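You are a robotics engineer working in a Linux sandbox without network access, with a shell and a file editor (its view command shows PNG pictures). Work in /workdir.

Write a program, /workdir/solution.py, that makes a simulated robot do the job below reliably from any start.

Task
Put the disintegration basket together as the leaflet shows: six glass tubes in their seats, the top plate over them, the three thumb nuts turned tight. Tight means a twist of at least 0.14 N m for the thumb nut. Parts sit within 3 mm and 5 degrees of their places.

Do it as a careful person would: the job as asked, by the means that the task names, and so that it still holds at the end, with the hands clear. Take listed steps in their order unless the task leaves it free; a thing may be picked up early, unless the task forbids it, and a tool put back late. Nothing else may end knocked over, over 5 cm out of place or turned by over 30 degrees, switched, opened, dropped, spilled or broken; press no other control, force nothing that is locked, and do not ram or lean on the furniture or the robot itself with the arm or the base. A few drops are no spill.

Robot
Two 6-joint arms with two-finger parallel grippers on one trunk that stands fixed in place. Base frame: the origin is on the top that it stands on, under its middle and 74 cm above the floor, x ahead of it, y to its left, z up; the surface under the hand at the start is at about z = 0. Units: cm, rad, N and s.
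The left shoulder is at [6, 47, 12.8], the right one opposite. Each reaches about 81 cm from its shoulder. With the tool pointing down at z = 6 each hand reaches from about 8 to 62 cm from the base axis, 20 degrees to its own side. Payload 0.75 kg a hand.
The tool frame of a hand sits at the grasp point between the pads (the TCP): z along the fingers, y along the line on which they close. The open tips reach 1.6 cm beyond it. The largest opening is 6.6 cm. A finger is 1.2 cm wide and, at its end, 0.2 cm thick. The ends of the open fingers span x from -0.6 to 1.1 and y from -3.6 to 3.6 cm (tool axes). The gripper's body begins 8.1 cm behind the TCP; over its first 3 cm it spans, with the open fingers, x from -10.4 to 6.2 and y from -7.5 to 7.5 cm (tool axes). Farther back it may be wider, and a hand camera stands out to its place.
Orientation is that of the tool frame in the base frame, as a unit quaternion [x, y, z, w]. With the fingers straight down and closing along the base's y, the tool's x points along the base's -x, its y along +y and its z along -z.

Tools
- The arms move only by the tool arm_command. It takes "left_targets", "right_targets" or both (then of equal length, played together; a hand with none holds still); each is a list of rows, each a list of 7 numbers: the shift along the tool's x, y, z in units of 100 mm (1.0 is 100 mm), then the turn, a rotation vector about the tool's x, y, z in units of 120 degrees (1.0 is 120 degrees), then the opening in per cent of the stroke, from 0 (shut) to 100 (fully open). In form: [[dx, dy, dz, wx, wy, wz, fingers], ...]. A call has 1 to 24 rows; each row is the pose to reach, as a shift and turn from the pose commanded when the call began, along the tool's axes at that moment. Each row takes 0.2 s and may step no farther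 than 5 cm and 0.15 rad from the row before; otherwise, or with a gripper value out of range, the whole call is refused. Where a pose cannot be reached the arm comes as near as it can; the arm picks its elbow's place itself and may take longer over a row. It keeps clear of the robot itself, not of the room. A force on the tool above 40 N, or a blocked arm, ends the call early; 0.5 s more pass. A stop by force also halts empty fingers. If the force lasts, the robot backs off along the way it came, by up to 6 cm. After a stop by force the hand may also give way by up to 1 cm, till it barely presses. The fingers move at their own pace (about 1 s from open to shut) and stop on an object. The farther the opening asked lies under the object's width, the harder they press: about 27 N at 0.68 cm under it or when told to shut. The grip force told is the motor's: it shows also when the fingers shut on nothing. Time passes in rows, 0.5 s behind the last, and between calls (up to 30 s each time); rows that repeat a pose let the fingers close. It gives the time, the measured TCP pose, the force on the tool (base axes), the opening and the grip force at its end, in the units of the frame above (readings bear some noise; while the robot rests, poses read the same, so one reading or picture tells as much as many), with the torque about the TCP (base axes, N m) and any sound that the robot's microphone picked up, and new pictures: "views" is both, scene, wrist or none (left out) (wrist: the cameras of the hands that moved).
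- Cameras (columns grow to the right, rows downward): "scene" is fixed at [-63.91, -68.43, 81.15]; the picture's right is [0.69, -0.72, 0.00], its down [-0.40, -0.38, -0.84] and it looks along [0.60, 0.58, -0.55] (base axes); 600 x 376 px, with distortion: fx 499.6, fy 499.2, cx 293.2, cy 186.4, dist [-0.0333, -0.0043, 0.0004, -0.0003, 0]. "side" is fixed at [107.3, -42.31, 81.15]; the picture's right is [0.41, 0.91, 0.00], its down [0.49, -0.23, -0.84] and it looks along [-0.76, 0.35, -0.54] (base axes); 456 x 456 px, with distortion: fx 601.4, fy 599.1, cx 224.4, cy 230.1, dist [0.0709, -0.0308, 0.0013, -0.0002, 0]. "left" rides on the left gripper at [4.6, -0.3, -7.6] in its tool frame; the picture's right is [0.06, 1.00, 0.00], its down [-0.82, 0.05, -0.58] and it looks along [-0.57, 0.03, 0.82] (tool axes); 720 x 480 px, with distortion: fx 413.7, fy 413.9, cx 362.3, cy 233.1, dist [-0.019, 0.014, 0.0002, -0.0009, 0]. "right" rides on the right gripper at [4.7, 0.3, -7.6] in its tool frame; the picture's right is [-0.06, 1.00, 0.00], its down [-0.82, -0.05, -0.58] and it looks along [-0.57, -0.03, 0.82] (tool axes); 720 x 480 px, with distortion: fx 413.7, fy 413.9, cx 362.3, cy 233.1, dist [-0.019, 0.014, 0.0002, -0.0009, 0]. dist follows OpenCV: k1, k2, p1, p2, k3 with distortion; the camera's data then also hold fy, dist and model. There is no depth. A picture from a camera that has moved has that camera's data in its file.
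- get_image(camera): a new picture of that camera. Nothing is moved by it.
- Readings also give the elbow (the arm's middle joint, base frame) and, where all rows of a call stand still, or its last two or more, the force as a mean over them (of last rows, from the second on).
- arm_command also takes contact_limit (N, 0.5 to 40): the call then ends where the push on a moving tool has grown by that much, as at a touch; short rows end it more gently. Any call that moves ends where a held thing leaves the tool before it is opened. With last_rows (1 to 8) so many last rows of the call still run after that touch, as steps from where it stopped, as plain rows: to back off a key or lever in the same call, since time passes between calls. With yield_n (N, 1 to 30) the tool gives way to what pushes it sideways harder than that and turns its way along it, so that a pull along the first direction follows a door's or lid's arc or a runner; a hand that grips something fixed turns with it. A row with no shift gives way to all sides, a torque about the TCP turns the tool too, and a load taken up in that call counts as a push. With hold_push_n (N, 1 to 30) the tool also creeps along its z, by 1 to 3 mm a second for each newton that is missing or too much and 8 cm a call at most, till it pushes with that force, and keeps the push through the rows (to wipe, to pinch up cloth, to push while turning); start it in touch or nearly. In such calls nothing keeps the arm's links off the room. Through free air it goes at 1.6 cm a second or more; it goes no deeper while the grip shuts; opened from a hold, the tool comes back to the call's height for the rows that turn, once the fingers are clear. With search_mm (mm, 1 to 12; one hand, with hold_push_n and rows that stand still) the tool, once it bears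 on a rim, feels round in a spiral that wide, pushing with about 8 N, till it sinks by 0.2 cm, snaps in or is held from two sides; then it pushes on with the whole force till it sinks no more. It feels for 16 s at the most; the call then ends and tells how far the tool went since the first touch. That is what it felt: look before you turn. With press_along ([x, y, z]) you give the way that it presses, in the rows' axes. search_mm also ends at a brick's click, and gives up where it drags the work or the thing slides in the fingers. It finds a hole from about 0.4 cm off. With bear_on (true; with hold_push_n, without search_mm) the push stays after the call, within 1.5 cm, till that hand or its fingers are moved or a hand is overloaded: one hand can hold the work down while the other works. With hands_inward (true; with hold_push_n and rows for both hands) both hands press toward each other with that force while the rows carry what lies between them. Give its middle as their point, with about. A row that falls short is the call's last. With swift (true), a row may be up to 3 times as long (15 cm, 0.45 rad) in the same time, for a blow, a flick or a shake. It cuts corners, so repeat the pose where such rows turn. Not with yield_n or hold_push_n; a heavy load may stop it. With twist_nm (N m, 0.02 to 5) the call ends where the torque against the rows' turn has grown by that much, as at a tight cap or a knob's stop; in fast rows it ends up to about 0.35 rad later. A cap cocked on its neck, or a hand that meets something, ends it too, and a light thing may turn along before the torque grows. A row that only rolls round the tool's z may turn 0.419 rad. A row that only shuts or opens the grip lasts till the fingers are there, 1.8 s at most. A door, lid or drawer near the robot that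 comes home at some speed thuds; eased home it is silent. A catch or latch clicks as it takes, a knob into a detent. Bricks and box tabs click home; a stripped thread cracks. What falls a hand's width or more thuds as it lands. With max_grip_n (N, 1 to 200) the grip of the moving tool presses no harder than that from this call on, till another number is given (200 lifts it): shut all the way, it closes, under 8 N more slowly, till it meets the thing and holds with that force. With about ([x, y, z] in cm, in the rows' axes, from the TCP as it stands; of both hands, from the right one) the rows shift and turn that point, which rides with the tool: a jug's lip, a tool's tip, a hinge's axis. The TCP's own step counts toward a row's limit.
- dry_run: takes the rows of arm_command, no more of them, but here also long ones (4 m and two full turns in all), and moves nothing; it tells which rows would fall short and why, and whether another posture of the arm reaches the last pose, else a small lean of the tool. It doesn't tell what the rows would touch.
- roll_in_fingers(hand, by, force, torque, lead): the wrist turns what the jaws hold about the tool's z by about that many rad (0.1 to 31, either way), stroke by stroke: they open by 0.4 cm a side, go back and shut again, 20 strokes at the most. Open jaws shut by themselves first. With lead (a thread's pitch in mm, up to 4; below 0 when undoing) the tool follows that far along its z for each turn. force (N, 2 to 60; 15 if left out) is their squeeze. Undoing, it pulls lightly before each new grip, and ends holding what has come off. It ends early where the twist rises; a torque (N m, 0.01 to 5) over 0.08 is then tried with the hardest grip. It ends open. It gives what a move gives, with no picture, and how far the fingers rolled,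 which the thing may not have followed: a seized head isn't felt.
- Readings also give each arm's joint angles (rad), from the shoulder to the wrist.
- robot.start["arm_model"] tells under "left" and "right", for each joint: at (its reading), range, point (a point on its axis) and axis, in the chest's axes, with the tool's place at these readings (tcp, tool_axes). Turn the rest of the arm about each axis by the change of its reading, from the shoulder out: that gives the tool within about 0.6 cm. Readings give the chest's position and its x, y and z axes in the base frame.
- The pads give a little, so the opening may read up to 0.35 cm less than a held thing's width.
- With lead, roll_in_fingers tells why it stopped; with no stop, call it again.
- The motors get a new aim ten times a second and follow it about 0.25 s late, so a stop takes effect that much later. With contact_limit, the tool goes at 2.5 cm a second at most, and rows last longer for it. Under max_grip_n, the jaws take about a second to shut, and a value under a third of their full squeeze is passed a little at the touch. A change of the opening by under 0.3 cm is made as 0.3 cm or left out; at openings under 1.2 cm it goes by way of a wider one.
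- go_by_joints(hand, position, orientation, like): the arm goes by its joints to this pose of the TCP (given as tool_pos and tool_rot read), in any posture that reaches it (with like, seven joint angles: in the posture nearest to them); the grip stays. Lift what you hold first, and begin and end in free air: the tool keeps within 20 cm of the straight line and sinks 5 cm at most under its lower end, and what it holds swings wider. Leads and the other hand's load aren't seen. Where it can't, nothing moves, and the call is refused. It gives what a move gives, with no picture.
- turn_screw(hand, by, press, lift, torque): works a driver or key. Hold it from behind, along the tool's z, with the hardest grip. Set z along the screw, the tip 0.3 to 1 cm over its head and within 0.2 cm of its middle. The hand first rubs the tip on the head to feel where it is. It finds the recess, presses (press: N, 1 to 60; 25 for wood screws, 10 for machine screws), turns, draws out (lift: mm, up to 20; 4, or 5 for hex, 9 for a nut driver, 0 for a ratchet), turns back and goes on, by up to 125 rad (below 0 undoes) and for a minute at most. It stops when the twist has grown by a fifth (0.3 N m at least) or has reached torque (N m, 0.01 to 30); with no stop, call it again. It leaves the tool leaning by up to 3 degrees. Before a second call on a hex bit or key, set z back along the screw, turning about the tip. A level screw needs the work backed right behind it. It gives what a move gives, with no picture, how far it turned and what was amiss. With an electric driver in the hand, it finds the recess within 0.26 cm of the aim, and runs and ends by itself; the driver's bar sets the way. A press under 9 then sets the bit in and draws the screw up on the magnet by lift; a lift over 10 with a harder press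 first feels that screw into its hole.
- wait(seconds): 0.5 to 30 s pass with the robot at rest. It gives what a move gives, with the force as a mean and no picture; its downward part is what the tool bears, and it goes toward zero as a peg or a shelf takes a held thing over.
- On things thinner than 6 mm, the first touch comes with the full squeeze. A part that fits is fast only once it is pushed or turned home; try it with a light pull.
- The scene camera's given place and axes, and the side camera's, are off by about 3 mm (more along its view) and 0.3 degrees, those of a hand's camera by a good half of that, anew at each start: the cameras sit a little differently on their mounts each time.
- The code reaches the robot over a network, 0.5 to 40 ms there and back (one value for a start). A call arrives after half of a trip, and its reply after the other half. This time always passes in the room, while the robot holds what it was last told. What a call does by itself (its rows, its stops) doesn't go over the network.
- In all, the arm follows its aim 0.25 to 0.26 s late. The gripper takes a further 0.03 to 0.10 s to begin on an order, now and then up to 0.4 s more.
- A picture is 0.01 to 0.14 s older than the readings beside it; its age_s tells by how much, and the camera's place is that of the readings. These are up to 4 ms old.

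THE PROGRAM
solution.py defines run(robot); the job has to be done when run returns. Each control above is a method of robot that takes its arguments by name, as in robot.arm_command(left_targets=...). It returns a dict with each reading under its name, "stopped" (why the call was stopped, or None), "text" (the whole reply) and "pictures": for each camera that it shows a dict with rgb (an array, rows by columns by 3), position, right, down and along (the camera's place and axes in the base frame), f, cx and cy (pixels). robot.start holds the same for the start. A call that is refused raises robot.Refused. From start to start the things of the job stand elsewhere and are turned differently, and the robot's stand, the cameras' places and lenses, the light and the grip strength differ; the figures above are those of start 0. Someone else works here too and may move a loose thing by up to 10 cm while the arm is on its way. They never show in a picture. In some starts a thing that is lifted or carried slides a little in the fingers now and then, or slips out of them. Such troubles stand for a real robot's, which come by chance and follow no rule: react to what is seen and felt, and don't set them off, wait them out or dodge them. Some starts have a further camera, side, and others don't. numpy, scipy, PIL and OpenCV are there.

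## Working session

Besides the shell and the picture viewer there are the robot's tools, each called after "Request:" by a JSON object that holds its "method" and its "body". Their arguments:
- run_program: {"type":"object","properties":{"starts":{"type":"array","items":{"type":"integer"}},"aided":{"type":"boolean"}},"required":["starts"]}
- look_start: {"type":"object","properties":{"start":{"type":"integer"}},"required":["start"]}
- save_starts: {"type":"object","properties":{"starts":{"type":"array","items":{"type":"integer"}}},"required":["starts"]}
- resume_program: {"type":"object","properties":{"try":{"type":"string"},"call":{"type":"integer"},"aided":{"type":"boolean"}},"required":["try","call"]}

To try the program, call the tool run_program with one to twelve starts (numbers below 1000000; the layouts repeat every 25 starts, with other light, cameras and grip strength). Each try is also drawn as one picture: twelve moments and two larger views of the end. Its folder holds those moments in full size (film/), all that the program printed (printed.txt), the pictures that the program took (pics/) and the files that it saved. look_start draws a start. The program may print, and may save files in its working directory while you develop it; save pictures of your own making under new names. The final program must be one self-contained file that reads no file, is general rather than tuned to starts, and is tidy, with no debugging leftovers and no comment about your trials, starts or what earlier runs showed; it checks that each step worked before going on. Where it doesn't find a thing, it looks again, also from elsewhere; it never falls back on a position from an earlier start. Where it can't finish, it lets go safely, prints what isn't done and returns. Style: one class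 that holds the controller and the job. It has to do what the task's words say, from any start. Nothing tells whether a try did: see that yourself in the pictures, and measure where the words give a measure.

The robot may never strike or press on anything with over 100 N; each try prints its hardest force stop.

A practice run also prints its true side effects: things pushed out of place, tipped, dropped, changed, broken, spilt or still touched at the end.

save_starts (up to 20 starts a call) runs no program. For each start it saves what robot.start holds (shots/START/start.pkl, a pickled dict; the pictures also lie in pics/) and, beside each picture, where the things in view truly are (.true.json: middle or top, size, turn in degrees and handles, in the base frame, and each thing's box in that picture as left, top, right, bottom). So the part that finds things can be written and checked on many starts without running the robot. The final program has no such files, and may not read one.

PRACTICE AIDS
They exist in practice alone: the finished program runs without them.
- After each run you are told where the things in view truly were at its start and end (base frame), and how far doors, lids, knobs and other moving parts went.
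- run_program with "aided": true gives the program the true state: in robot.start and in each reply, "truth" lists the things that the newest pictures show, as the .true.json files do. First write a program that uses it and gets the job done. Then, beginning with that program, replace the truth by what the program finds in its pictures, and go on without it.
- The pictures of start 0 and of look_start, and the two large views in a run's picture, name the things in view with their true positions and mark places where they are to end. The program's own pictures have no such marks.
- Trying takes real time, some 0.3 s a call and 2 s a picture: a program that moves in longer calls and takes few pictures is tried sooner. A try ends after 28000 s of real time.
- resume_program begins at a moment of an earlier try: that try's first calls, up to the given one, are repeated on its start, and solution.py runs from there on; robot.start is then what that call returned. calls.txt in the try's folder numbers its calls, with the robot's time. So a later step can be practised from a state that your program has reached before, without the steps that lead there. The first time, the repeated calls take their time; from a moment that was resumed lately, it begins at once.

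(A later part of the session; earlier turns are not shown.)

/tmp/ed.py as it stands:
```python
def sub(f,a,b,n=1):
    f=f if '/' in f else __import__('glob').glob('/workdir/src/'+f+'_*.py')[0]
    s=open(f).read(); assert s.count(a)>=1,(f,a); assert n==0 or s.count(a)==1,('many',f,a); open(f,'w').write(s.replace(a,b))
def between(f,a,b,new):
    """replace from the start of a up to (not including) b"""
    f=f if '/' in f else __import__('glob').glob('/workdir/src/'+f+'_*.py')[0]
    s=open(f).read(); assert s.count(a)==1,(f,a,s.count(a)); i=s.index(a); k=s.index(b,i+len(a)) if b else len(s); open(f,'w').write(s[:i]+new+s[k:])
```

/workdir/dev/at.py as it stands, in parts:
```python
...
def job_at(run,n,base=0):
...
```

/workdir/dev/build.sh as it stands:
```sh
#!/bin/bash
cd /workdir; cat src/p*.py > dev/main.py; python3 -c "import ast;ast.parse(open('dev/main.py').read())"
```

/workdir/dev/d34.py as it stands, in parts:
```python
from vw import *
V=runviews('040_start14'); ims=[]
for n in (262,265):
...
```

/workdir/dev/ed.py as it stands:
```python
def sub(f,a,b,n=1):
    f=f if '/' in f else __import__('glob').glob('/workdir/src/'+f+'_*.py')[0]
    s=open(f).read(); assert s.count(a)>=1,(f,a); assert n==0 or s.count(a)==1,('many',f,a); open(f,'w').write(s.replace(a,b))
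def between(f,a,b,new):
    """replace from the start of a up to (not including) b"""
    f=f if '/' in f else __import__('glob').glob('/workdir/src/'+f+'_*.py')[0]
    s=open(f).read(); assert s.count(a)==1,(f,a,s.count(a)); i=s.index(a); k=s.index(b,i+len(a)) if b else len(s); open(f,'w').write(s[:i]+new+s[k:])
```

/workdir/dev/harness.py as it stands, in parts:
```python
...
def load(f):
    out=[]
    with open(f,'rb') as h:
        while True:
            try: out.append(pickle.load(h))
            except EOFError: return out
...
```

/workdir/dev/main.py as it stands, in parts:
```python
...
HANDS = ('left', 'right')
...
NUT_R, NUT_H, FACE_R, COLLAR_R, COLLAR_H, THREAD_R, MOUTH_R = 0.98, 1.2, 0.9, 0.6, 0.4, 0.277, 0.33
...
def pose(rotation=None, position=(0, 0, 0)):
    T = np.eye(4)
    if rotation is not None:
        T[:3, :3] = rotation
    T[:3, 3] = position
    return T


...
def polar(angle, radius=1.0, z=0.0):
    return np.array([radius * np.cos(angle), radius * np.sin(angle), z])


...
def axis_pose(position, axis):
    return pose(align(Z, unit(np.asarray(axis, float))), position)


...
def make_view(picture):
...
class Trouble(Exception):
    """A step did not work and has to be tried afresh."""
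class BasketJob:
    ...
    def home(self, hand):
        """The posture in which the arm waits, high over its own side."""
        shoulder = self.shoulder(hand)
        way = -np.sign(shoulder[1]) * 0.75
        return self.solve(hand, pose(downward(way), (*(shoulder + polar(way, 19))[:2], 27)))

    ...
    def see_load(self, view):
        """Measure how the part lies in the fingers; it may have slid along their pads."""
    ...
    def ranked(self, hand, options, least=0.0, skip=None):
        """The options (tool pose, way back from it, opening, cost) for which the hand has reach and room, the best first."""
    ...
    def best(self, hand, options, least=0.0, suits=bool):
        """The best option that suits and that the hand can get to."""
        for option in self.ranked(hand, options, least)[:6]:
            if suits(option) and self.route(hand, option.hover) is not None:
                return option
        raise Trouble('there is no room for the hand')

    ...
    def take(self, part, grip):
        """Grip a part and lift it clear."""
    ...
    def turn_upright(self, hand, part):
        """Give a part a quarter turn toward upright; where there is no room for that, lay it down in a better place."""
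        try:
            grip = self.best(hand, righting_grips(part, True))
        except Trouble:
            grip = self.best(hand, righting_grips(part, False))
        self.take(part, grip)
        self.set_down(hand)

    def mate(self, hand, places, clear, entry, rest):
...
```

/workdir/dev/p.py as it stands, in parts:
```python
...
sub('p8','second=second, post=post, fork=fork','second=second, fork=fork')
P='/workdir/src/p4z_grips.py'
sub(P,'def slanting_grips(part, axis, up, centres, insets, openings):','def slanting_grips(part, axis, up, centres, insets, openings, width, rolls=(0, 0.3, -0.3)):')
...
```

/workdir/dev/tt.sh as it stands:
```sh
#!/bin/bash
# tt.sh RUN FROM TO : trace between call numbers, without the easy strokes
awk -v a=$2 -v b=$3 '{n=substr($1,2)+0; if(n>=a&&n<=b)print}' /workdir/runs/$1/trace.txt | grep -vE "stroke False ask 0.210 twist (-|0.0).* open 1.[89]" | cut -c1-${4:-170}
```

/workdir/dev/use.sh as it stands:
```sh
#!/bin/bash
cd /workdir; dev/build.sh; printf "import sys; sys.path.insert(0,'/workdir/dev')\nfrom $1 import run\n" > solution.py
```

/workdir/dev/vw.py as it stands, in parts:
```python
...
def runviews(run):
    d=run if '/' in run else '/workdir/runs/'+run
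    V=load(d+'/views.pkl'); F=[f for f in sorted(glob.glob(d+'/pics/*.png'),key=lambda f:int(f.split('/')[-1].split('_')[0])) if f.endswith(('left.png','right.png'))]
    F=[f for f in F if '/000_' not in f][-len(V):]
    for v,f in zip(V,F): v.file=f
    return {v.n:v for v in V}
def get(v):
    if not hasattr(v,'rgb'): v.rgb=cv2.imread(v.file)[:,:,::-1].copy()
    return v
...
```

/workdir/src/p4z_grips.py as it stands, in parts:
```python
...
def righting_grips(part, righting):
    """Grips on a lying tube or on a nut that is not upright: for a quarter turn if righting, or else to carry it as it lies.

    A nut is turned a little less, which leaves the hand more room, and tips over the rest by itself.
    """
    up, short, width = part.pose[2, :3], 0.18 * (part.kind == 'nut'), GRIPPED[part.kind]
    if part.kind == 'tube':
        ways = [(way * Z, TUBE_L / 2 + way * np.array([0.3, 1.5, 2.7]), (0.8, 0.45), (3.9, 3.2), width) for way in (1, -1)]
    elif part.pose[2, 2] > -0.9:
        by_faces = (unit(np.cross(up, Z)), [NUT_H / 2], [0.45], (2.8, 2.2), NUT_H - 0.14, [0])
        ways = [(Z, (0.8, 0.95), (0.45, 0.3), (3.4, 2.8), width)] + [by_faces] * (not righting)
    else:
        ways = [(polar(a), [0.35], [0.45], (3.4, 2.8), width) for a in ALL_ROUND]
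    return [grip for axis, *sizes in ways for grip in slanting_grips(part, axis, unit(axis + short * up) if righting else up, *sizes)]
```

View /workdir/v/a.png

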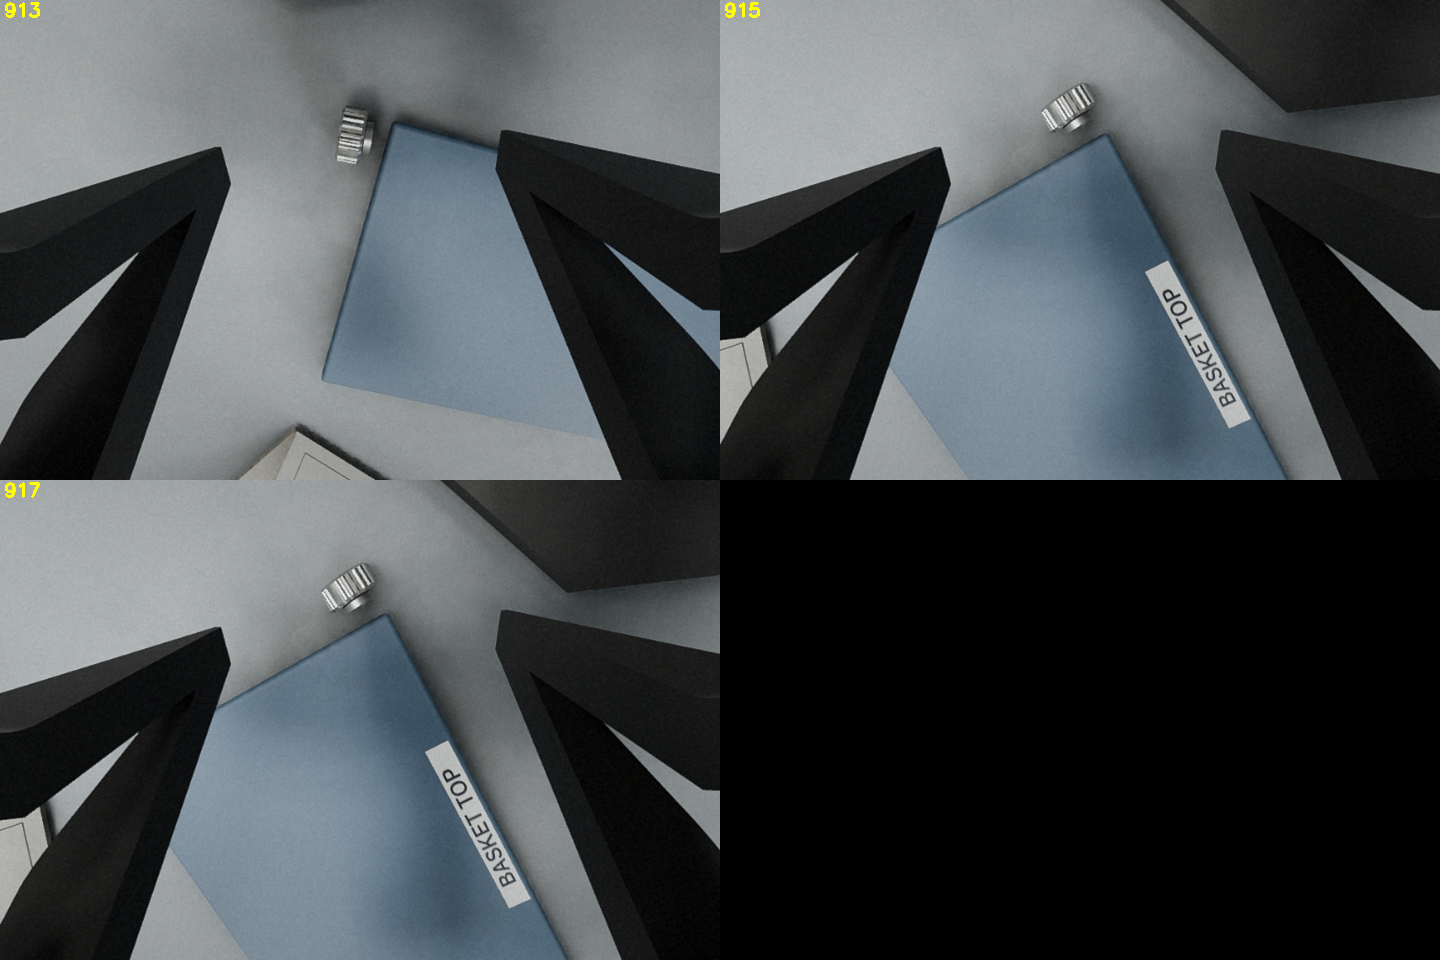

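```bash
cd /workdir/dev && cat > ed1.py <<'E'
from ed import *
sub('/workdir/src/p4z_grips.py',"[NUT_H / 2], [0.45], (2.8, 2.2), NUT_H - 0.14, [0])","[NUT_H / 2], (0.45, 0.2), (2.8, 2.2, 1.9), NUT_H - 0.14, [0])")
sub('p7','''        try:
            grip = self.best(hand, righting_grips(part, True))
        except Trouble:
            grip = self.best(hand, righting_grips(part, False))
        self.take(part, grip)
''','''        for righting, least in ((True, 0), (False, 0), (False, -0.25), (False, -0.55)):
            with suppress(Trouble):
                grip = self.best(hand, righting_grips(part, righting), least)
                break
        else:
            raise Trouble(f'there is no room to grip a {part.kind}')
        self.take(part, grip)
''')
E
python ed1.py && ./build.sh && cat > d39.py <<'E'
from at import *
j=job_at('040_start10',900)
for h in HANDS: j.arms[h].q=j.home(h); j.arms[h].load=None
def tryit(h,part):
    j.parts=[j.basket,part]
    for righting,least in ((True, 0), (False, 0), (False, -0.25), (False, -0.55)):
        G=righting_grips(part,righting); R=j.ranked(h,G,least)
        try: g=j.best(h,G,least); print('  ',righting,least,len(G),len(R),g.pose[:3,2],g.pose[:3,1],g.width,g.opening,'%.1f'%g.cost); return
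        except Trouble as e: pass
    print('  NONE')
for a in range(0,360,30):
    ax=polar(np.radians(a-60)); print(a,ax,end='')
    tryit('right',Record(kind='nut',pose=axis_pose(np.array([18.4,-37.7,NUT_R])-.6*ax,ax)))
E
time python d39.py
```

```text
0 [ 0.5  -0.87  0.  ]   False 0 378 3 [-0.28 -0.16 -0.95] [-0.5   0.87  0.  ] 1.06 1.9 -0.8
30 [ 0.87 -0.5   0.  ]   True 0 204 14 [-0.63  0.37 -0.68] [-0.5  -0.87  0.  ] 1.8199999999999998 2.8 -0.8
60 [1. 0. 0.]   False 0 378 29 [ 0.   -0.33 -0.95] [-1.  0.  0.] 1.06 2.8 -1.0
90 [0.87 0.5  0.  ]   False -0.55 378 32 [-0.08 -0.04 -1.  ] [-0.5   0.87  0.  ] 1.8199999999999998 3.4 0.4
120 [0.5  0.87 0.  ]   False 0 378 11 [-0.67  0.39 -0.63] [-0.5  -0.87  0.  ] 1.06 2.2 -0.5
150 [0. 1. 0.]   False 0 378 6 [-0.39  0.   -0.92] [0. 1. 0.] 1.06 1.9 -0.9
180 [-0.5   0.87  0.  ]   False 0 378 3 [-0.24 -0.14 -0.96] [-0.5   0.87  0.  ] 1.06 1.9 -0.7
210 [-0.87  0.5   0.  ]   False 0 378 3 [-0.14 -0.24 -0.96] [-0.87  0.5   0.  ] 1.06 1.9 -0.9
240 [-1.  0.  0.]   False 0 378 28 [-0.   -0.28 -0.96] [-1.  0.  0.] 1.06 2.8 -1.1
270 [-0.87 -0.5   0.  ]   False -0.55 378 38 [-0.14 -0.08 -0.99] [-0.5   0.87  0.  ] 1.8199999999999998 3.4 0.6
300 [-0.5  -0.87  0.  ]   False 0 378 13 [-0.63  0.37 -0.68] [-0.5  -0.87  0.  ] 1.06 2.2 -0.6
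330 [-0. -1.  0.]   False 0 378 39 [-0.   -0.5  -0.87] [-1.  0.  0.] 1.8199999999999998 3.4 -1.2
real	0m33.626s
user	0m33.543s
sys	0m0.072s
```

```bash
cd /workdir/dev && cat > d41.py <<'E'
from at import *
from vw import *
import copy
V=runviews('040_start14'); j=job_at('040_start14',258)
ims=[]
for n in sorted(V):
    v=V[n]
    if 240<=n<=275 and v.load is not None:
        v=get(v); arm=j.arms[v.hand]
        full=make_view({'rgb':v.rgb,**v.raw}) if hasattr(v,'raw') else v
        arm.load=copy.deepcopy(v.load); arm.opening=v.load.width
        before=arm.load.held.copy()
        try:
            f=j.see_load(full); print(n,'score %.2f/%d'%(f.score,f.count),'held',arm.load.held[:3,3],arm.load.held[:3,2],'before',before[:3,3],before[:3,2])
        except Exception as e: print(n,repr(e))
E
python d41.py; ./tt.sh 040_start14 236 275 200
```

```text
241 score 0.99/81 held [ 0.64 -0.05  7.77] [ 0.    0.01 -1.  ] before [ 0.63 -0.08  7.77] [ 0.    0.01 -1.  ]
248 score 0.95/81 held [ 0.61 -0.06  7.77] [ 0.    0.01 -1.  ] before [ 0.64 -0.05  7.77] [ 0.    0.01 -1.  ]
262 score 0.79/72 held [-1.48  0.09  7.56] [ 0.26 -0.01 -0.97] before [-1.33  0.09  7.59] [ 0.24  0.   -0.97]
265 score 0.98/54 held [-2.09 -0.01  7.51] [ 0.33  0.   -0.94] before [-2.06  0.04  7.49] [ 0.33 -0.01 -0.94]
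[237 312s]   held tube [ 0.63 -0.08  7.77] [ 0.    0.01 -1.  ] 0.94 err [0.58 0.08 0.01] t0
[237 312s]   see basket [17.99  1.52 -0.05] d [-0.12 -0.03 -0.06 -0.04] 0.84/171 err [ 0.56  0.13 -0.08] t0
[241 317s]   held tube [ 0.64 -0.05  7.77] [ 0.    0.01 -1.  ] 0.99 err [ 0.58  0.15 -0.06] t0
[241 317s]   see basket [18.01  1.59 -0.09] d [ 0.75  0.02  0.07 -0.03] 0.85/98 err [ 0.59  0.18 -0.11] t0
[247 323s]   SUNK 0.69/0.78 calls 6 off [-0.08  0.09] F [ 0.5 -2.1  7.6]
[248 323s]   held tube [ 0.61 -0.06  7.77] [ 0.    0.01 -1.  ] 0.95 err [0.62 0.11 0.  ] t1
[248 323s]   see basket [17.97  1.74 -0.07] d [-0.79 -0.04  0.15  0.02] 0.89/91 err [ 0.66  0.12 -0.1 ] t0
[250 325s]   grip left 3.04 -> 3.03 [16.64  4.11  8.2 ]
[252 327s]   see basket [17.93  1.72 -0.14] d [-0.17 -0.04 -0.02 -0.07] 0.81/186 err [ 0.62  0.1  -0.17] t0
[252 327s] STEP 7 [0, 2, 4, 5] False set() set() cpu 23
[252 327s]  take tube z [-0.06  0.24 -0.97] o 3.9 c -1.8
[254 332s]   see tube [ 7.79 34.08 -0.05] d [-0.   -0.06  0.01 -0.05] 0.99/80 err [ 0.3  -0.02 -0.07] t0
[260 338s]   grip left 0.00 -> 2.34 [ 7.89 33.54  7.66]
[262 340s]   held tube [-2.06  0.04  7.49] [ 0.33 -0.01 -0.94] 0.98 err [ 0.36 -0.3  -0.17] t1
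[262 340s]  mate
[265 348s]   held tube [-2.09 -0.01  7.51] [ 0.33  0.   -0.94] 0.98 err [ 0.62  0.45 -0.2 ] t5
[265 348s]   see basket [17.9   1.67 -0.04] d [ 0.39 -0.04 -0.05  0.11] 0.77/171 err [ 0.59  0.05 -0.06] t0
[272 357s] TROUBLE stopped in row 3 (left hand): the force on the tool passed its limit at 43 N (the readings are from after the stop); the commanded pose is now the measured one ['next_tube:1890', 'i
[272 357s]  recover
[274 359s]   grip left 2.87 -> 2.91 [13.51  1.52  9.39]
```

```bash
cd /workdir/dev && cat > d41.py <<'E'
from at import *
from vw import *
import copy
V=runviews('040_start14'); j=job_at('040_start14',258)
arm=j.arms['left']; arm.load=copy.deepcopy(V[262].load)
for n in (262,265,265):
    v=get(V[n]); arm.opening=v.load.width
    before=arm.load.held.copy()
    f=j.see_load(v); print(n,'score %.2f/%d'%(f.score,f.count),'held',arm.load.held[:3,3],arm.load.held[:3,2],'before',before[:3,3],before[:3,2])
E
python d41.py; ./use.sh e31; cat e31.py
```

```text
262 score 0.79/72 held [-1.48  0.09  7.56] [ 0.26 -0.01 -0.97] before [-1.33  0.09  7.59] [ 0.24  0.   -0.97]
265 score 0.83/72 held [-1.51  0.1   7.58] [ 0.26 -0.01 -0.97] before [-1.48  0.09  7.56] [ 0.26 -0.01 -0.97]
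265 score 0.85/72 held [-1.51  0.1   7.58] [ 0.26 -0.01 -0.97] before [-1.51  0.1   7.58] [ 0.26 -0.01 -0.97]
from trace_ import *
def run(robot): go(robot,most=4)
```

Request:
{"method": "run_program", "body": {"starts": [10,14,6,22,1,4,15,17], "aided": true}}

```text
start 10: the program ran to its end; ended at 1444 s after 979 calls; force stops 0; side effects: none; picture: runs/041_start10/film.png
truly, at the start (base frame, cm): basket frame middle [24.9, -6.5, 4.6], turned -12.0 degrees; basket tube middle [8.1, 31.9, 3.9], turned -178.0 degrees; basket tube middle [15.7, 8.1, 3.9], turned 142.0 degrees; basket tube middle [28.9, 32.1, 1.3], turned -9.0 degrees; basket tube middle [23.6, 25.1, 4.7], turned -93.0 degrees; basket tube middle [21.9, 17.3, 4.7], turned -85.0 degrees; basket tube middle [25.2, 8.3, 3.9], turned -36.0 degrees; basket top plate middle [24.5, -19.4, 3.1], turned -103.0 degrees; thumb nut middle [18.4, -37.7, 1.0], turned -154.0 degrees; thumb nut middle [18.7, -41.2, 0.6], turned -6.0 degrees; thumb nut middle [35.3, -36.0, 0.6], turned -137.0 degrees; basket leaflet middle [44.0, -10.9, 13.3], turned -95.0 degrees; basket tube holder middle [19.7, 19.5, 1.0], turned -93.0 degrees; top plate holder middle [19.4, -25.7, 0.4], turned -68.0 degrees
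truly, at the end (base frame, cm): basket frame middle [18.2, 2.3, 4.6], turned -18.0 degrees; basket tube middle [15.4, 3.2, 4.3], turned -176.0 degrees; basket tube middle [16.0, 0.4, 4.3], turned 75.0 degrees; basket tube middle [20.3, 4.3, 4.3], turned -151.0 degrees; basket tube middle [18.8, -0.5, 4.3], turned -47.0 degrees; basket tube middle [17.5, 5.1, 4.3], turned 179.0 degrees; basket tube middle [20.9, 1.4, 4.3], turned 39.0 degrees; basket top plate middle [18.2, 2.3, 9.8], turned -138.0 degrees; thumb nut middle [20.8, -0.6, 8.8], turned 168.0 degrees; thumb nut middle [19.4, 6.1, 8.8], turned 166.0 degrees; thumb nut middle [14.3, 1.5, 8.8], turned -79.0 degrees; top plate holder middle [19.4, -25.7, 0.4], turned -68.0 degrees; basket tube holder middle [19.7, 19.5, 1.0], turned -93.0 degrees; basket leaflet middle [44.0, -10.9, 13.3], turned -95.0 degrees
The basket is put together.
END (6, True, {0, 1, 2}, {0, 1, 2}) troubles 0 calls 979 sim 1444 real 2092 cpu 75

start 14: the program ran to its end; ended at 1510 s after 1022 calls; force stops 0; side effects: none; picture: runs/041_start14/film.png
truly, at the start (base frame, cm): basket frame middle [20.9, 5.5, 4.6], turned -111.0 degrees; basket tube middle [7.5, 34.1, 3.9], turned 92.0 degrees; basket tube middle [18.2, 14.3, 1.2], turned 178.0 degrees; basket tube middle [20.0, 34.1, 4.7], turned 167.0 degrees; basket tube middle [24.7, 17.9, 3.9], turned -134.0 degrees; basket tube middle [23.6, 28.5, 4.7], turned -90.0 degrees; basket tube middle [20.8, 39.3, 3.9], turned -87.0 degrees; basket top plate middle [21.6, -10.4, 3.2], turned -56.0 degrees; thumb nut middle [16.6, -31.5, 0.6], turned -98.0 degrees; thumb nut middle [19.6, -29.6, 0.6], turned -46.0 degrees; thumb nut middle [24.7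, -26.7, 1.4], turned 110.0 degrees; basket leaflet middle [46.2, 9.8, 13.3], turned -79.0 degrees; top plate holder middle [21.7, -18.0, 0.4], turned -102.0 degrees; basket tube holder middle [20.0, 28.5, 1.0], turned -90.0 degrees
truly, at the end (base frame, cm): basket frame middle [16.0, 4.6, 4.6], turned -129.0 degrees; basket tube middle [18.9, 4.1, 4.3], turned -119.0 degrees; basket tube middle [17.8, 6.8, 4.3], turned 96.0 degrees; basket tube middle [14.9, 7.3, 4.3], turned 111.0 degrees; basket tube middle [17.0, 1.9, 4.3], turned -80.0 degrees; basket tube middle [14.1, 2.3, 4.3], turned -94.0 degrees; basket tube middle [13.1, 5.0, 4.3], turned 151.0 degrees; basket top plate middle [16.0, 4.6, 9.9], turned -9.0 degrees; thumb nut middle [16.6, 8.5, 8.8], turned -1.0 degrees; thumb nut middle [19.0, 2.1, 8.8], turned -42.0 degrees; thumb nut middle [12.3, 3.2, 8.8], turned 45.0 degrees; basket tube holder middle [20.0, 28.5, 1.0], turned -90.0 degrees; top plate holder middle [21.7, -18.0, 0.4], turned -102.0 degrees; basket leaflet middle [46.2, 9.8, 13.3], turned -79.0 degrees
The basket is put together.
END (6, True, {0, 1, 2}, {0, 1, 2}) troubles 0 calls 1022 sim 1510 real 2307 cpu 81

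start 6: the program ran to its end; ended at 1437 s after 1031 calls; force stops 0; side effects: none; picture: runs/041_start6/film.png
truly, at the start (base frame, cm): basket frame middle [15.1, 5.2, 4.6], turned -17.0 degrees; basket tube middle [4.3, 26.8, 3.9], turned -127.0 degrees; basket tube middle [3.4, 17.7, 1.2], turned 90.0 degrees; basket tube middle [13.1, 18.0, 4.7], turned -93.0 degrees; basket tube middle [18.1, 36.4, 1.2], turned -4.0 degrees; basket tube middle [17.2, 22.4, 4.7], turned -117.0 degrees; basket tube middle [18.7, 17.7, 4.7], turned -93.0 degrees; basket top plate middle [13.8, -18.8, 3.2], turned -60.0 degrees; thumb nut middle [5.3, -30.6, 0.6], turned -127.0 degrees; thumb nut middle [14.9, -36.4, 0.6], turned 82.0 degrees; thumb nut middle [19.4, -32.6, 1.4], turned -87.0 degrees; basket leaflet middle [43.8, 1.8, 13.3], turned -108.0 degrees; top plate holder middle [15.0, -25.5, 0.4], turned -90.0 degrees; basket tube holder middle [15.4, 23.7, 1.0], turned -93.0 degrees
truly, at the end (base frame, cm): basket frame middle [17.0, 4.6, 4.6], turned 146.0 degrees; basket tube middle [16.8, 1.7, 4.3], turned 60.0 degrees; basket tube middle [14.4, 3.3, 4.3], turned -154.0 degrees; basket tube middle [19.4, 3.0, 4.3], turned 116.0 degrees; basket tube middle [19.6, 5.8, 4.3], turned 138.0 degrees; basket tube middle [17.2, 7.5, 4.3], turned 108.0 degrees; basket tube middle [14.6, 6.2, 4.3], turned 163.0 degrees; basket top plate middle [17.0, 4.6, 9.9], turned 146.0 degrees; thumb nut middle [20.9, 4.3, 8.8], turned -114.0 degrees; thumb nut middle [14.9, -36.4, 0.6], turned 82.0 degrees; thumb nut middle [15.3, 8.2, 8.8], turned 116.0 degrees; top plate holder middle [15.0, -25.5, 0.4], turned -90.0 degrees; basket tube holder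 middle [15.4, 23.7, 1.0], turned -93.0 degrees; basket leaflet middle [43.8, 1.8, 13.3], turned -108.0 degrees
Looking again: there is no room for the hand
Looking again: there is no room for the hand
Looking again: there is no room for the hand
Looking again: there is no room for the hand
END (6, True, {0, 1}, {0, 1}) troubles 5 calls 1031 sim 1438 real 1839 cpu 90

start 22: the program ran to its end; ended at 1734 s after 1221 calls; force stops 0; side effects: none; picture: runs/041_start22/film.png
truly, at the start (base frame, cm): basket frame middle [14.4, 8.4, 4.6], turned -113.0 degrees; basket tube middle [9.5, 32.3, 3.9], turned -92.0 degrees; basket tube middle [18.5, 30.6, 4.7], turned -171.0 degrees; basket tube middle [14.6, 17.6, 3.9], turned 169.0 degrees; basket tube middle [23.6, 34.3, 4.7], turned -90.0 degrees; basket tube middle [8.8, 27.4, 1.2], turned -88.0 degrees; basket tube middle [31.5, 27.1, 1.2], turned 91.0 degrees; basket top plate middle [12.6, -16.4, 3.0], turned -147.0 degrees; thumb nut middle [6.5, -29.5, 0.6], turned -106.0 degrees; thumb nut middle [24.4, -18.5, 1.4], turned -140.0 degrees; thumb nut middle [24.0, -24.0, 1.4], turned -90.0 degrees; basket leaflet middle [46.4, -6.6, 13.3], turned -92.0 degrees; top plate holder middle [20.0, -20.5, 0.4], turned -90.0 degrees; basket tube holder middle [20.0, 28.5, 1.0], turned -90.0 degrees; label tape roll middle [64.0, 54.0, 1.0], turned -90.0 degrees
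truly, at the end (base frame, cm): basket frame middle [16.8, 3.2, 4.6], turned -151.0 degrees; basket tube middle [19.2, 1.7, 4.3], turned 30.0 degrees; basket tube middle [14.3, 4.7, 4.3], turned 90.0 degrees; basket tube middle [16.7, 0.3, 4.3], turned -147.0 degrees; basket tube middle [14.2, 1.8, 4.3], turned -122.0 degrees; basket tube middle [19.3, 4.6, 4.3], turned -93.0 degrees; basket tube middle [16.8, 6.1, 4.3], turned 161.0 degrees; basket top plate middle [16.8, 3.2, 9.8], turned 89.0 degrees; thumb nut middle [18.7, -0.2, 8.8], turned -125.0 degrees; thumb nut middle [18.8, 6.6, 8.8], turned -10.0 degrees; thumb nut middle [12.8, 3.3, 8.8], turned 174.0 degrees; basket tube holder middle [20.0, 28.5, 1.0], turned -90.0 degrees; top plate holder middle [20.0, -20.5, 0.4], turned -90.0 degrees; basket leaflet middle [46.4, -6.6, 13.3], turned -92.0 degrees
Looking again: stopped in row 8 (right hand): the held thing left the tool; the commanded pose is now the measured one
Looking again: the plate is not where it was
The basket is put together.
END (6, True, {0, 1, 2}, {0, 1, 2}) troubles 2 calls 1221 sim 1734 real 2347 cpu 80

start 1: the program ran to its end; ended at 1748 s after 1247 calls; force stops 0; side effects: none; picture: runs/041_start1/film.png
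truly, at the start (base frame, cm): basket frame middle [23.5, 9.5, 4.6], turned 28.0 degrees; basket tube middle [12.0, 32.9, 1.7], turned 49.0 degrees; basket tube middle [15.4, 28.8, 4.7], turned 45.0 degrees; basket tube middle [15.9, 14.2, 1.2], turned 1.0 degrees; basket tube middle [31.3, 38.5, 1.2], turned -72.0 degrees; basket tube middle [21.4, 34.1, 4.7], turned -126.0 degrees; basket tube middle [31.2, 31.4, 1.3], turned -87.0 degrees; basket top plate middle [18.1, -11.4, 3.2], turned -55.0 degrees; thumb nut middle [14.2, -31.1, 0.6], turned -164.0 degrees; thumb nut middle [18.2, -26.6, 1.4], turned -82.0 degrees; thumb nut middle [21.2, -22.2, 1.4], turned -82.0 degrees; basket leaflet middle [43.3, -0.3, 13.3], turned -93.0 degrees; top plate holder middle [16.8, -19.3, 0.4], turned -82.0 degrees; basket tube holder middle [20.4, 28.6, 1.0], turned -89.0 degrees
truly, at the end (base frame, cm): basket frame middle [18.9, 3.6, 4.6], turned -9.0 degrees; basket tube middle [20.7, 5.9, 4.3], turned 3.0 degrees; basket tube middle [19.9, 0.9, 4.3], turned 111.0 degrees; basket tube middle [21.7, 3.2, 4.3], turned -14.0 degrees; basket tube middle [17.8, 6.3, 4.3], turned -133.0 degrees; basket tube middle [17.1, 1.4, 4.3], turned -134.0 degrees; basket tube middle [16.0, 4.1, 4.3], turned 151.0 degrees; basket top plate middle [18.8, 3.6, 9.9], turned -129.0 degrees; thumb nut middle [21.9, 1.2, 8.8], turned 129.0 degrees; thumb nut middle [19.5, 7.5, 8.9], turned -46.0 degrees; thumb nut middle [15.2, 2.2, 8.8], turned 98.0 degrees; basket tube holder middle [20.4, 28.6, 1.0], turned -89.0 degrees; top plate holder middle [16.8, -19.3, 0.4], turned -82.0 degrees; basket leaflet middle [43.3, -0.3, 13.3], turned -93.0 degrees
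Looking again: a nut is not seen on its stud
Looking again: a nut does not come tight
The basket is put together.
END (6, True, {0, 1, 2}, {0, 1, 2}) troubles 2 calls 1247 sim 1748 real 2386 cpu 93

start 4: the program ran to its end; ended at 1667 s after 1194 calls; force stops 0; side effects: none; picture: runs/041_start4/film.png
truly, at the start (base frame, cm): basket frame middle [21.5, 2.0, 4.6], turned -98.0 degrees; basket tube middle [3.1, 32.7, 3.9], turned -149.0 degrees; basket tube middle [19.9, 34.4, 3.9], turned 99.0 degrees; basket tube middle [5.3, 12.7, 1.3], turned 104.0 degrees; basket tube middle [14.7, 34.3, 3.9], turned -19.0 degrees; basket tube middle [8.3, 23.1, 4.7], turned 78.0 degrees; basket tube middle [20.9, 9.7, 1.9], turned -135.0 degrees; basket top plate middle [16.1, -18.5, 3.2], turned 36.0 degrees; thumb nut middle [1.6, -34.0, 0.6], turned -168.0 degrees; thumb nut middle [18.3, -32.7, 1.4], turned -85.0 degrees; thumb nut middle [17.0, -28.8, 1.4], turned -121.0 degrees; basket leaflet middle [39.9, -2.4, 13.3], turned -91.0 degrees; top plate holder middle [17.3, -25.3, 0.4], turned -85.0 degrees; label tape roll middle [59.0, 49.0, 1.0], turned -90.0 degrees; basket tube holder middle [14.3, 22.4, 1.0], turned -79.0 degrees
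truly, at the end (base frame, cm): basket frame middle [17.5, 1.6, 4.6], turned -54.0 degrees; basket tube middle [18.7, 4.3, 4.3], turned -110.0 degrees; basket tube middle [16.3, -1.0, 4.3], turned 85.0 degrees; basket tube middle [14.6, 1.3, 4.3], turned 139.0 degrees; basket tube middle [15.8, 4.0, 4.3], turned 69.0 degrees; basket tube middle [19.2, -0.7, 4.3], turned 88.0 degrees; basket tube middle [20.4, 1.9, 4.3], turned 151.0 degrees; basket top plate middle [17.5, 1.6, 9.8], turned 66.0 degrees; thumb nut middle [20.7, 4.0, 8.8], turned -167.0 degrees; thumb nut middle [13.9, 3.2, 8.8], turned 148.0 degrees; thumb nut middle [17.9, -2.3, 8.8], turned -141.0 degrees; top plate holder middle [17.3, -25.3, 0.4], turned -85.0 degrees; basket tube holder middle [14.3, 22.4, 1.0], turned -79.0 degrees; basket leaflet middle [39.9, -2.4, 13.3], turned -91.0 degrees
Looking again: the plate is not seen in the fingers
Looking again: there is no room for the hand
Looking again: a nut is not seen on its stud
The basket is put together.
END (6, True, {0, 1, 2}, {0, 1, 2}) troubles 3 calls 1194 sim 1667 real 2262 cpu 97

start 15: the program ran to its end; ended at 1692 s after 1247 calls; force stops 0; side effects: db plate is still touched; db nut0 is still touched; picture: runs/041_start15/film.png
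truly, at the start (base frame, cm): basket frame middle [16.9, 3.6, 4.6], turned 100.0 degrees; basket tube middle [19.2, 32.1, 2.1], turned 122.0 degrees; basket tube middle [15.9, 18.0, 3.9], turned -106.0 degrees; basket tube middle [15.1, 24.2, 4.7], turned -62.0 degrees; basket tube middle [25.7, 29.9, 2.0], turned 70.0 degrees; basket tube middle [23.6, 25.7, 4.7], turned 107.0 degrees; basket tube middle [23.0, 14.5, 1.2], turned 177.0 degrees; basket top plate middle [18.0, -12.2, 3.2], turned -6.0 degrees; thumb nut middle [17.8, -34.4, 0.6], turned 81.0 degrees; thumb nut middle [25.8, -18.5, 1.4], turned -122.0 degrees; thumb nut middle [26.3, -30.8, 0.6], turned -139.0 degrees; basket leaflet middle [47.7, -1.1, 13.3], turned -99.0 degrees; top plate holder middle [21.6, -17.8, 0.4], turned -104.0 degrees; basket tube holder middle [20.0, 28.5, 1.0], turned -90.0 degrees
truly, at the end (base frame, cm): basket frame middle [18.8, 3.1, 4.6], turned 8.0 degrees; basket tube middle [20.6, 0.9, 4.3], turned -59.0 degrees; basket tube middle [17.7, 0.5, 4.3], turned -92.0 degrees; basket tube middle [17.0, 5.4, 4.3], turned 152.0 degrees; basket tube middle [21.6, 3.6, 4.3], turned 79.0 degrees; basket tube middle [15.9, 2.8, 4.3], turned 60.0 degrees; basket tube middle [19.8, 5.8, 4.3], turned 95.0 degrees; basket top plate middle [18.8, 3.1, 9.9], turned -112.0 degrees; thumb nut middle [22.4, 1.6, 9.3], turned -137.0 degrees; thumb nut middle [15.7, 0.7, 8.8], turned 170.0 degrees; thumb nut middle [18.3, 7.0, 8.8], turned 23.0 degrees; top plate holder middle [21.6, -17.8, 0.4], turned -104.0 degrees; basket tube holder middle [20.0, 28.5, 1.0], turned -90.0 degrees; basket leaflet middle [47.7, -1.1, 13.3], turned -99.0 degrees
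Looking again: the tube is not where it was
Looking again: the helping fingers do not get round the stud
Looking again: the helping fingers do not get round the stud
Looking again: the helping fingers do not get round the stud
END (6, True, {0, 1, 2}, {0, 1}) troubles 5 calls 1247 sim 1692 real 2116 cpu 98

start 17: the program ran to its end; ended at 1360 s after 976 calls; force stops 0; side effects: none; picture: runs/041_start17/film.png
truly, at the start (base frame, cm): basket frame middle [14.9, 1.4, 4.6], turned -151.0 degrees; basket tube middle [18.0, 29.3, 4.7], turned -90.0 degrees; basket tube middle [29.4, 18.2, 2.7], turned -39.0 degrees; basket tube middle [24.6, 12.6, 3.9], turned 120.0 degrees; basket tube middle [24.8, 25.5, 4.7], turned -10.0 degrees; basket tube middle [8.3, 20.6, 1.2], turned 88.0 degrees; basket tube middle [19.2, 34.1, 3.9], turned -119.0 degrees; basket top plate middle [21.5, -24.8, 3.2], turned -97.0 degrees; thumb nut middle [7.5, -31.0, 0.6], turned 78.0 degrees; thumb nut middle [20.2, -36.2, 1.4], turned -97.0 degrees; thumb nut middle [25.6, -33.9, 1.4], turned -82.0 degrees; basket leaflet middle [40.9, 9.3, 13.3], turned -94.0 degrees; basket tube holder middle [20.0, 23.5, 1.0], turned -90.0 degrees; top plate holder middle [20.7, -28.8, 0.4], turned -97.0 degrees
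truly, at the end (base frame, cm): basket frame middle [12.3, 5.3, 4.6], turned 115.0 degrees; basket tube middle [9.4, 5.5, 4.3], turned -137.0 degrees; basket tube middle [14.0, 7.6, 4.3], turned 148.0 degrees; basket tube middle [10.6, 2.9, 4.3], turned 104.0 degrees; basket tube middle [15.2, 5.0, 4.3], turned -144.0 degrees; basket tube middle [13.5, 2.6, 4.3], turned 17.0 degrees; basket tube middle [11.1, 7.9, 4.3], turned -53.0 degrees; basket top plate middle [12.3, 5.3, 9.8], turned -125.0 degrees; thumb nut middle [15.5, 3.0, 8.8], turned 97.0 degrees; thumb nut middle [12.6, 9.2, 8.8], turned 88.0 degrees; thumb nut middle [8.7, 3.6, 8.8], turned -125.0 degrees; top plate holder middle [20.7, -28.8, 0.4], turned -97.0 degrees; basket tube holder middle [20.0, 23.5, 1.0], turned -90.0 degrees; basket leaflet middle [40.9, 9.3, 13.3], turned -94.0 degrees
Looking again: the tube is not where it was
The basket is put together.
END (6, True, {0, 1, 2}, {0, 1, 2}) troubles 1 calls 976 sim 1360 real 2062 cpu 73
```

```bash
cd /workdir; mkdir -p bak/src_ctx11 && cp src/p*.py bak/src_ctx11/; for s in 6 15 22 1 4 17; do echo == $s; grep TROUBLE runs/041_start$s/trace.txt | cut -c1-220; done
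```

```text
== 6
[823 1154s] TROUBLE there is no room for the hand ['next_nut:1961', 'put_nut_on:1968', 'best:1648']
[875 1225s] TROUBLE there is no room for the hand ['next_nut:1961', 'put_nut_on:1968', 'best:1648']
[927 1296s] TROUBLE there is no room for the hand ['next_nut:1961', 'put_nut_on:1968', 'best:1648']
[979 1367s] TROUBLE there is no room for the hand ['next_nut:1961', 'put_nut_on:1968', 'best:1648']
[1031 1438s] TROUBLE there is no room for the hand ['next_nut:1961', 'put_nut_on:1968', 'best:1648']
== 15
[360 466s] TROUBLE the tube is not where it was ['next_tube:1919', 'insert_tube:1876', 'take:1678', 'reach_for:1664', 'relocate:1600']
[967 1314s] TROUBLE the helping fingers do not get round the stud ['tighten:2063', 'make_fork:2044']
[1060 1439s] TROUBLE the helping fingers do not get round the stud ['tighten:2063', 'make_fork:2044']
[1153 1566s] TROUBLE the helping fingers do not get round the stud ['tighten:2063', 'make_fork:2044']
[1247 1692s] TROUBLE the helping fingers do not get round the stud ['tighten:2063', 'make_fork:2044']
== 22
[474 616s] TROUBLE stopped in row 8 (right hand): the held thing left the tool; the commanded pose is now the measured one ['put_plate_on:1932', 'take:1685', 'move:1205', 'follow:1151', 'send:1169', 'command:1184']
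[530 693s] TROUBLE the plate is not where it was ['put_plate_on:1932', 'take:1678', 'reach_for:1664', 'relocate:1600']
== 1
[603 798s] TROUBLE a nut is not seen on its stud ['tighten:2063', 'screw:2105', 'see_nut:2015']
[695 925s] TROUBLE a nut does not come tight ['tighten:2063', 'screw:2108']
== 4
[334 415s] TROUBLE the plate is not seen in the fingers ['put_plate_on:1933', 'mate:1793', 'measure:1770', 'see_load:1623']
[804 1092s] TROUBLE there is no room for the hand ['next_nut:1961', 'put_nut_on:1970', 'mate:1789', 'best:1648']
[1039 1436s] TROUBLE a nut is not seen on its stud ['tighten:2063', 'screw:2105', 'see_nut:2015']
== 17
[217 261s] TROUBLE the tube is not where it was ['next_tube:1921', 'stand_tube:1901', 'turn_upright:1755', 'take:1678', 'reach_for:1664', 'relocate:1600']
```

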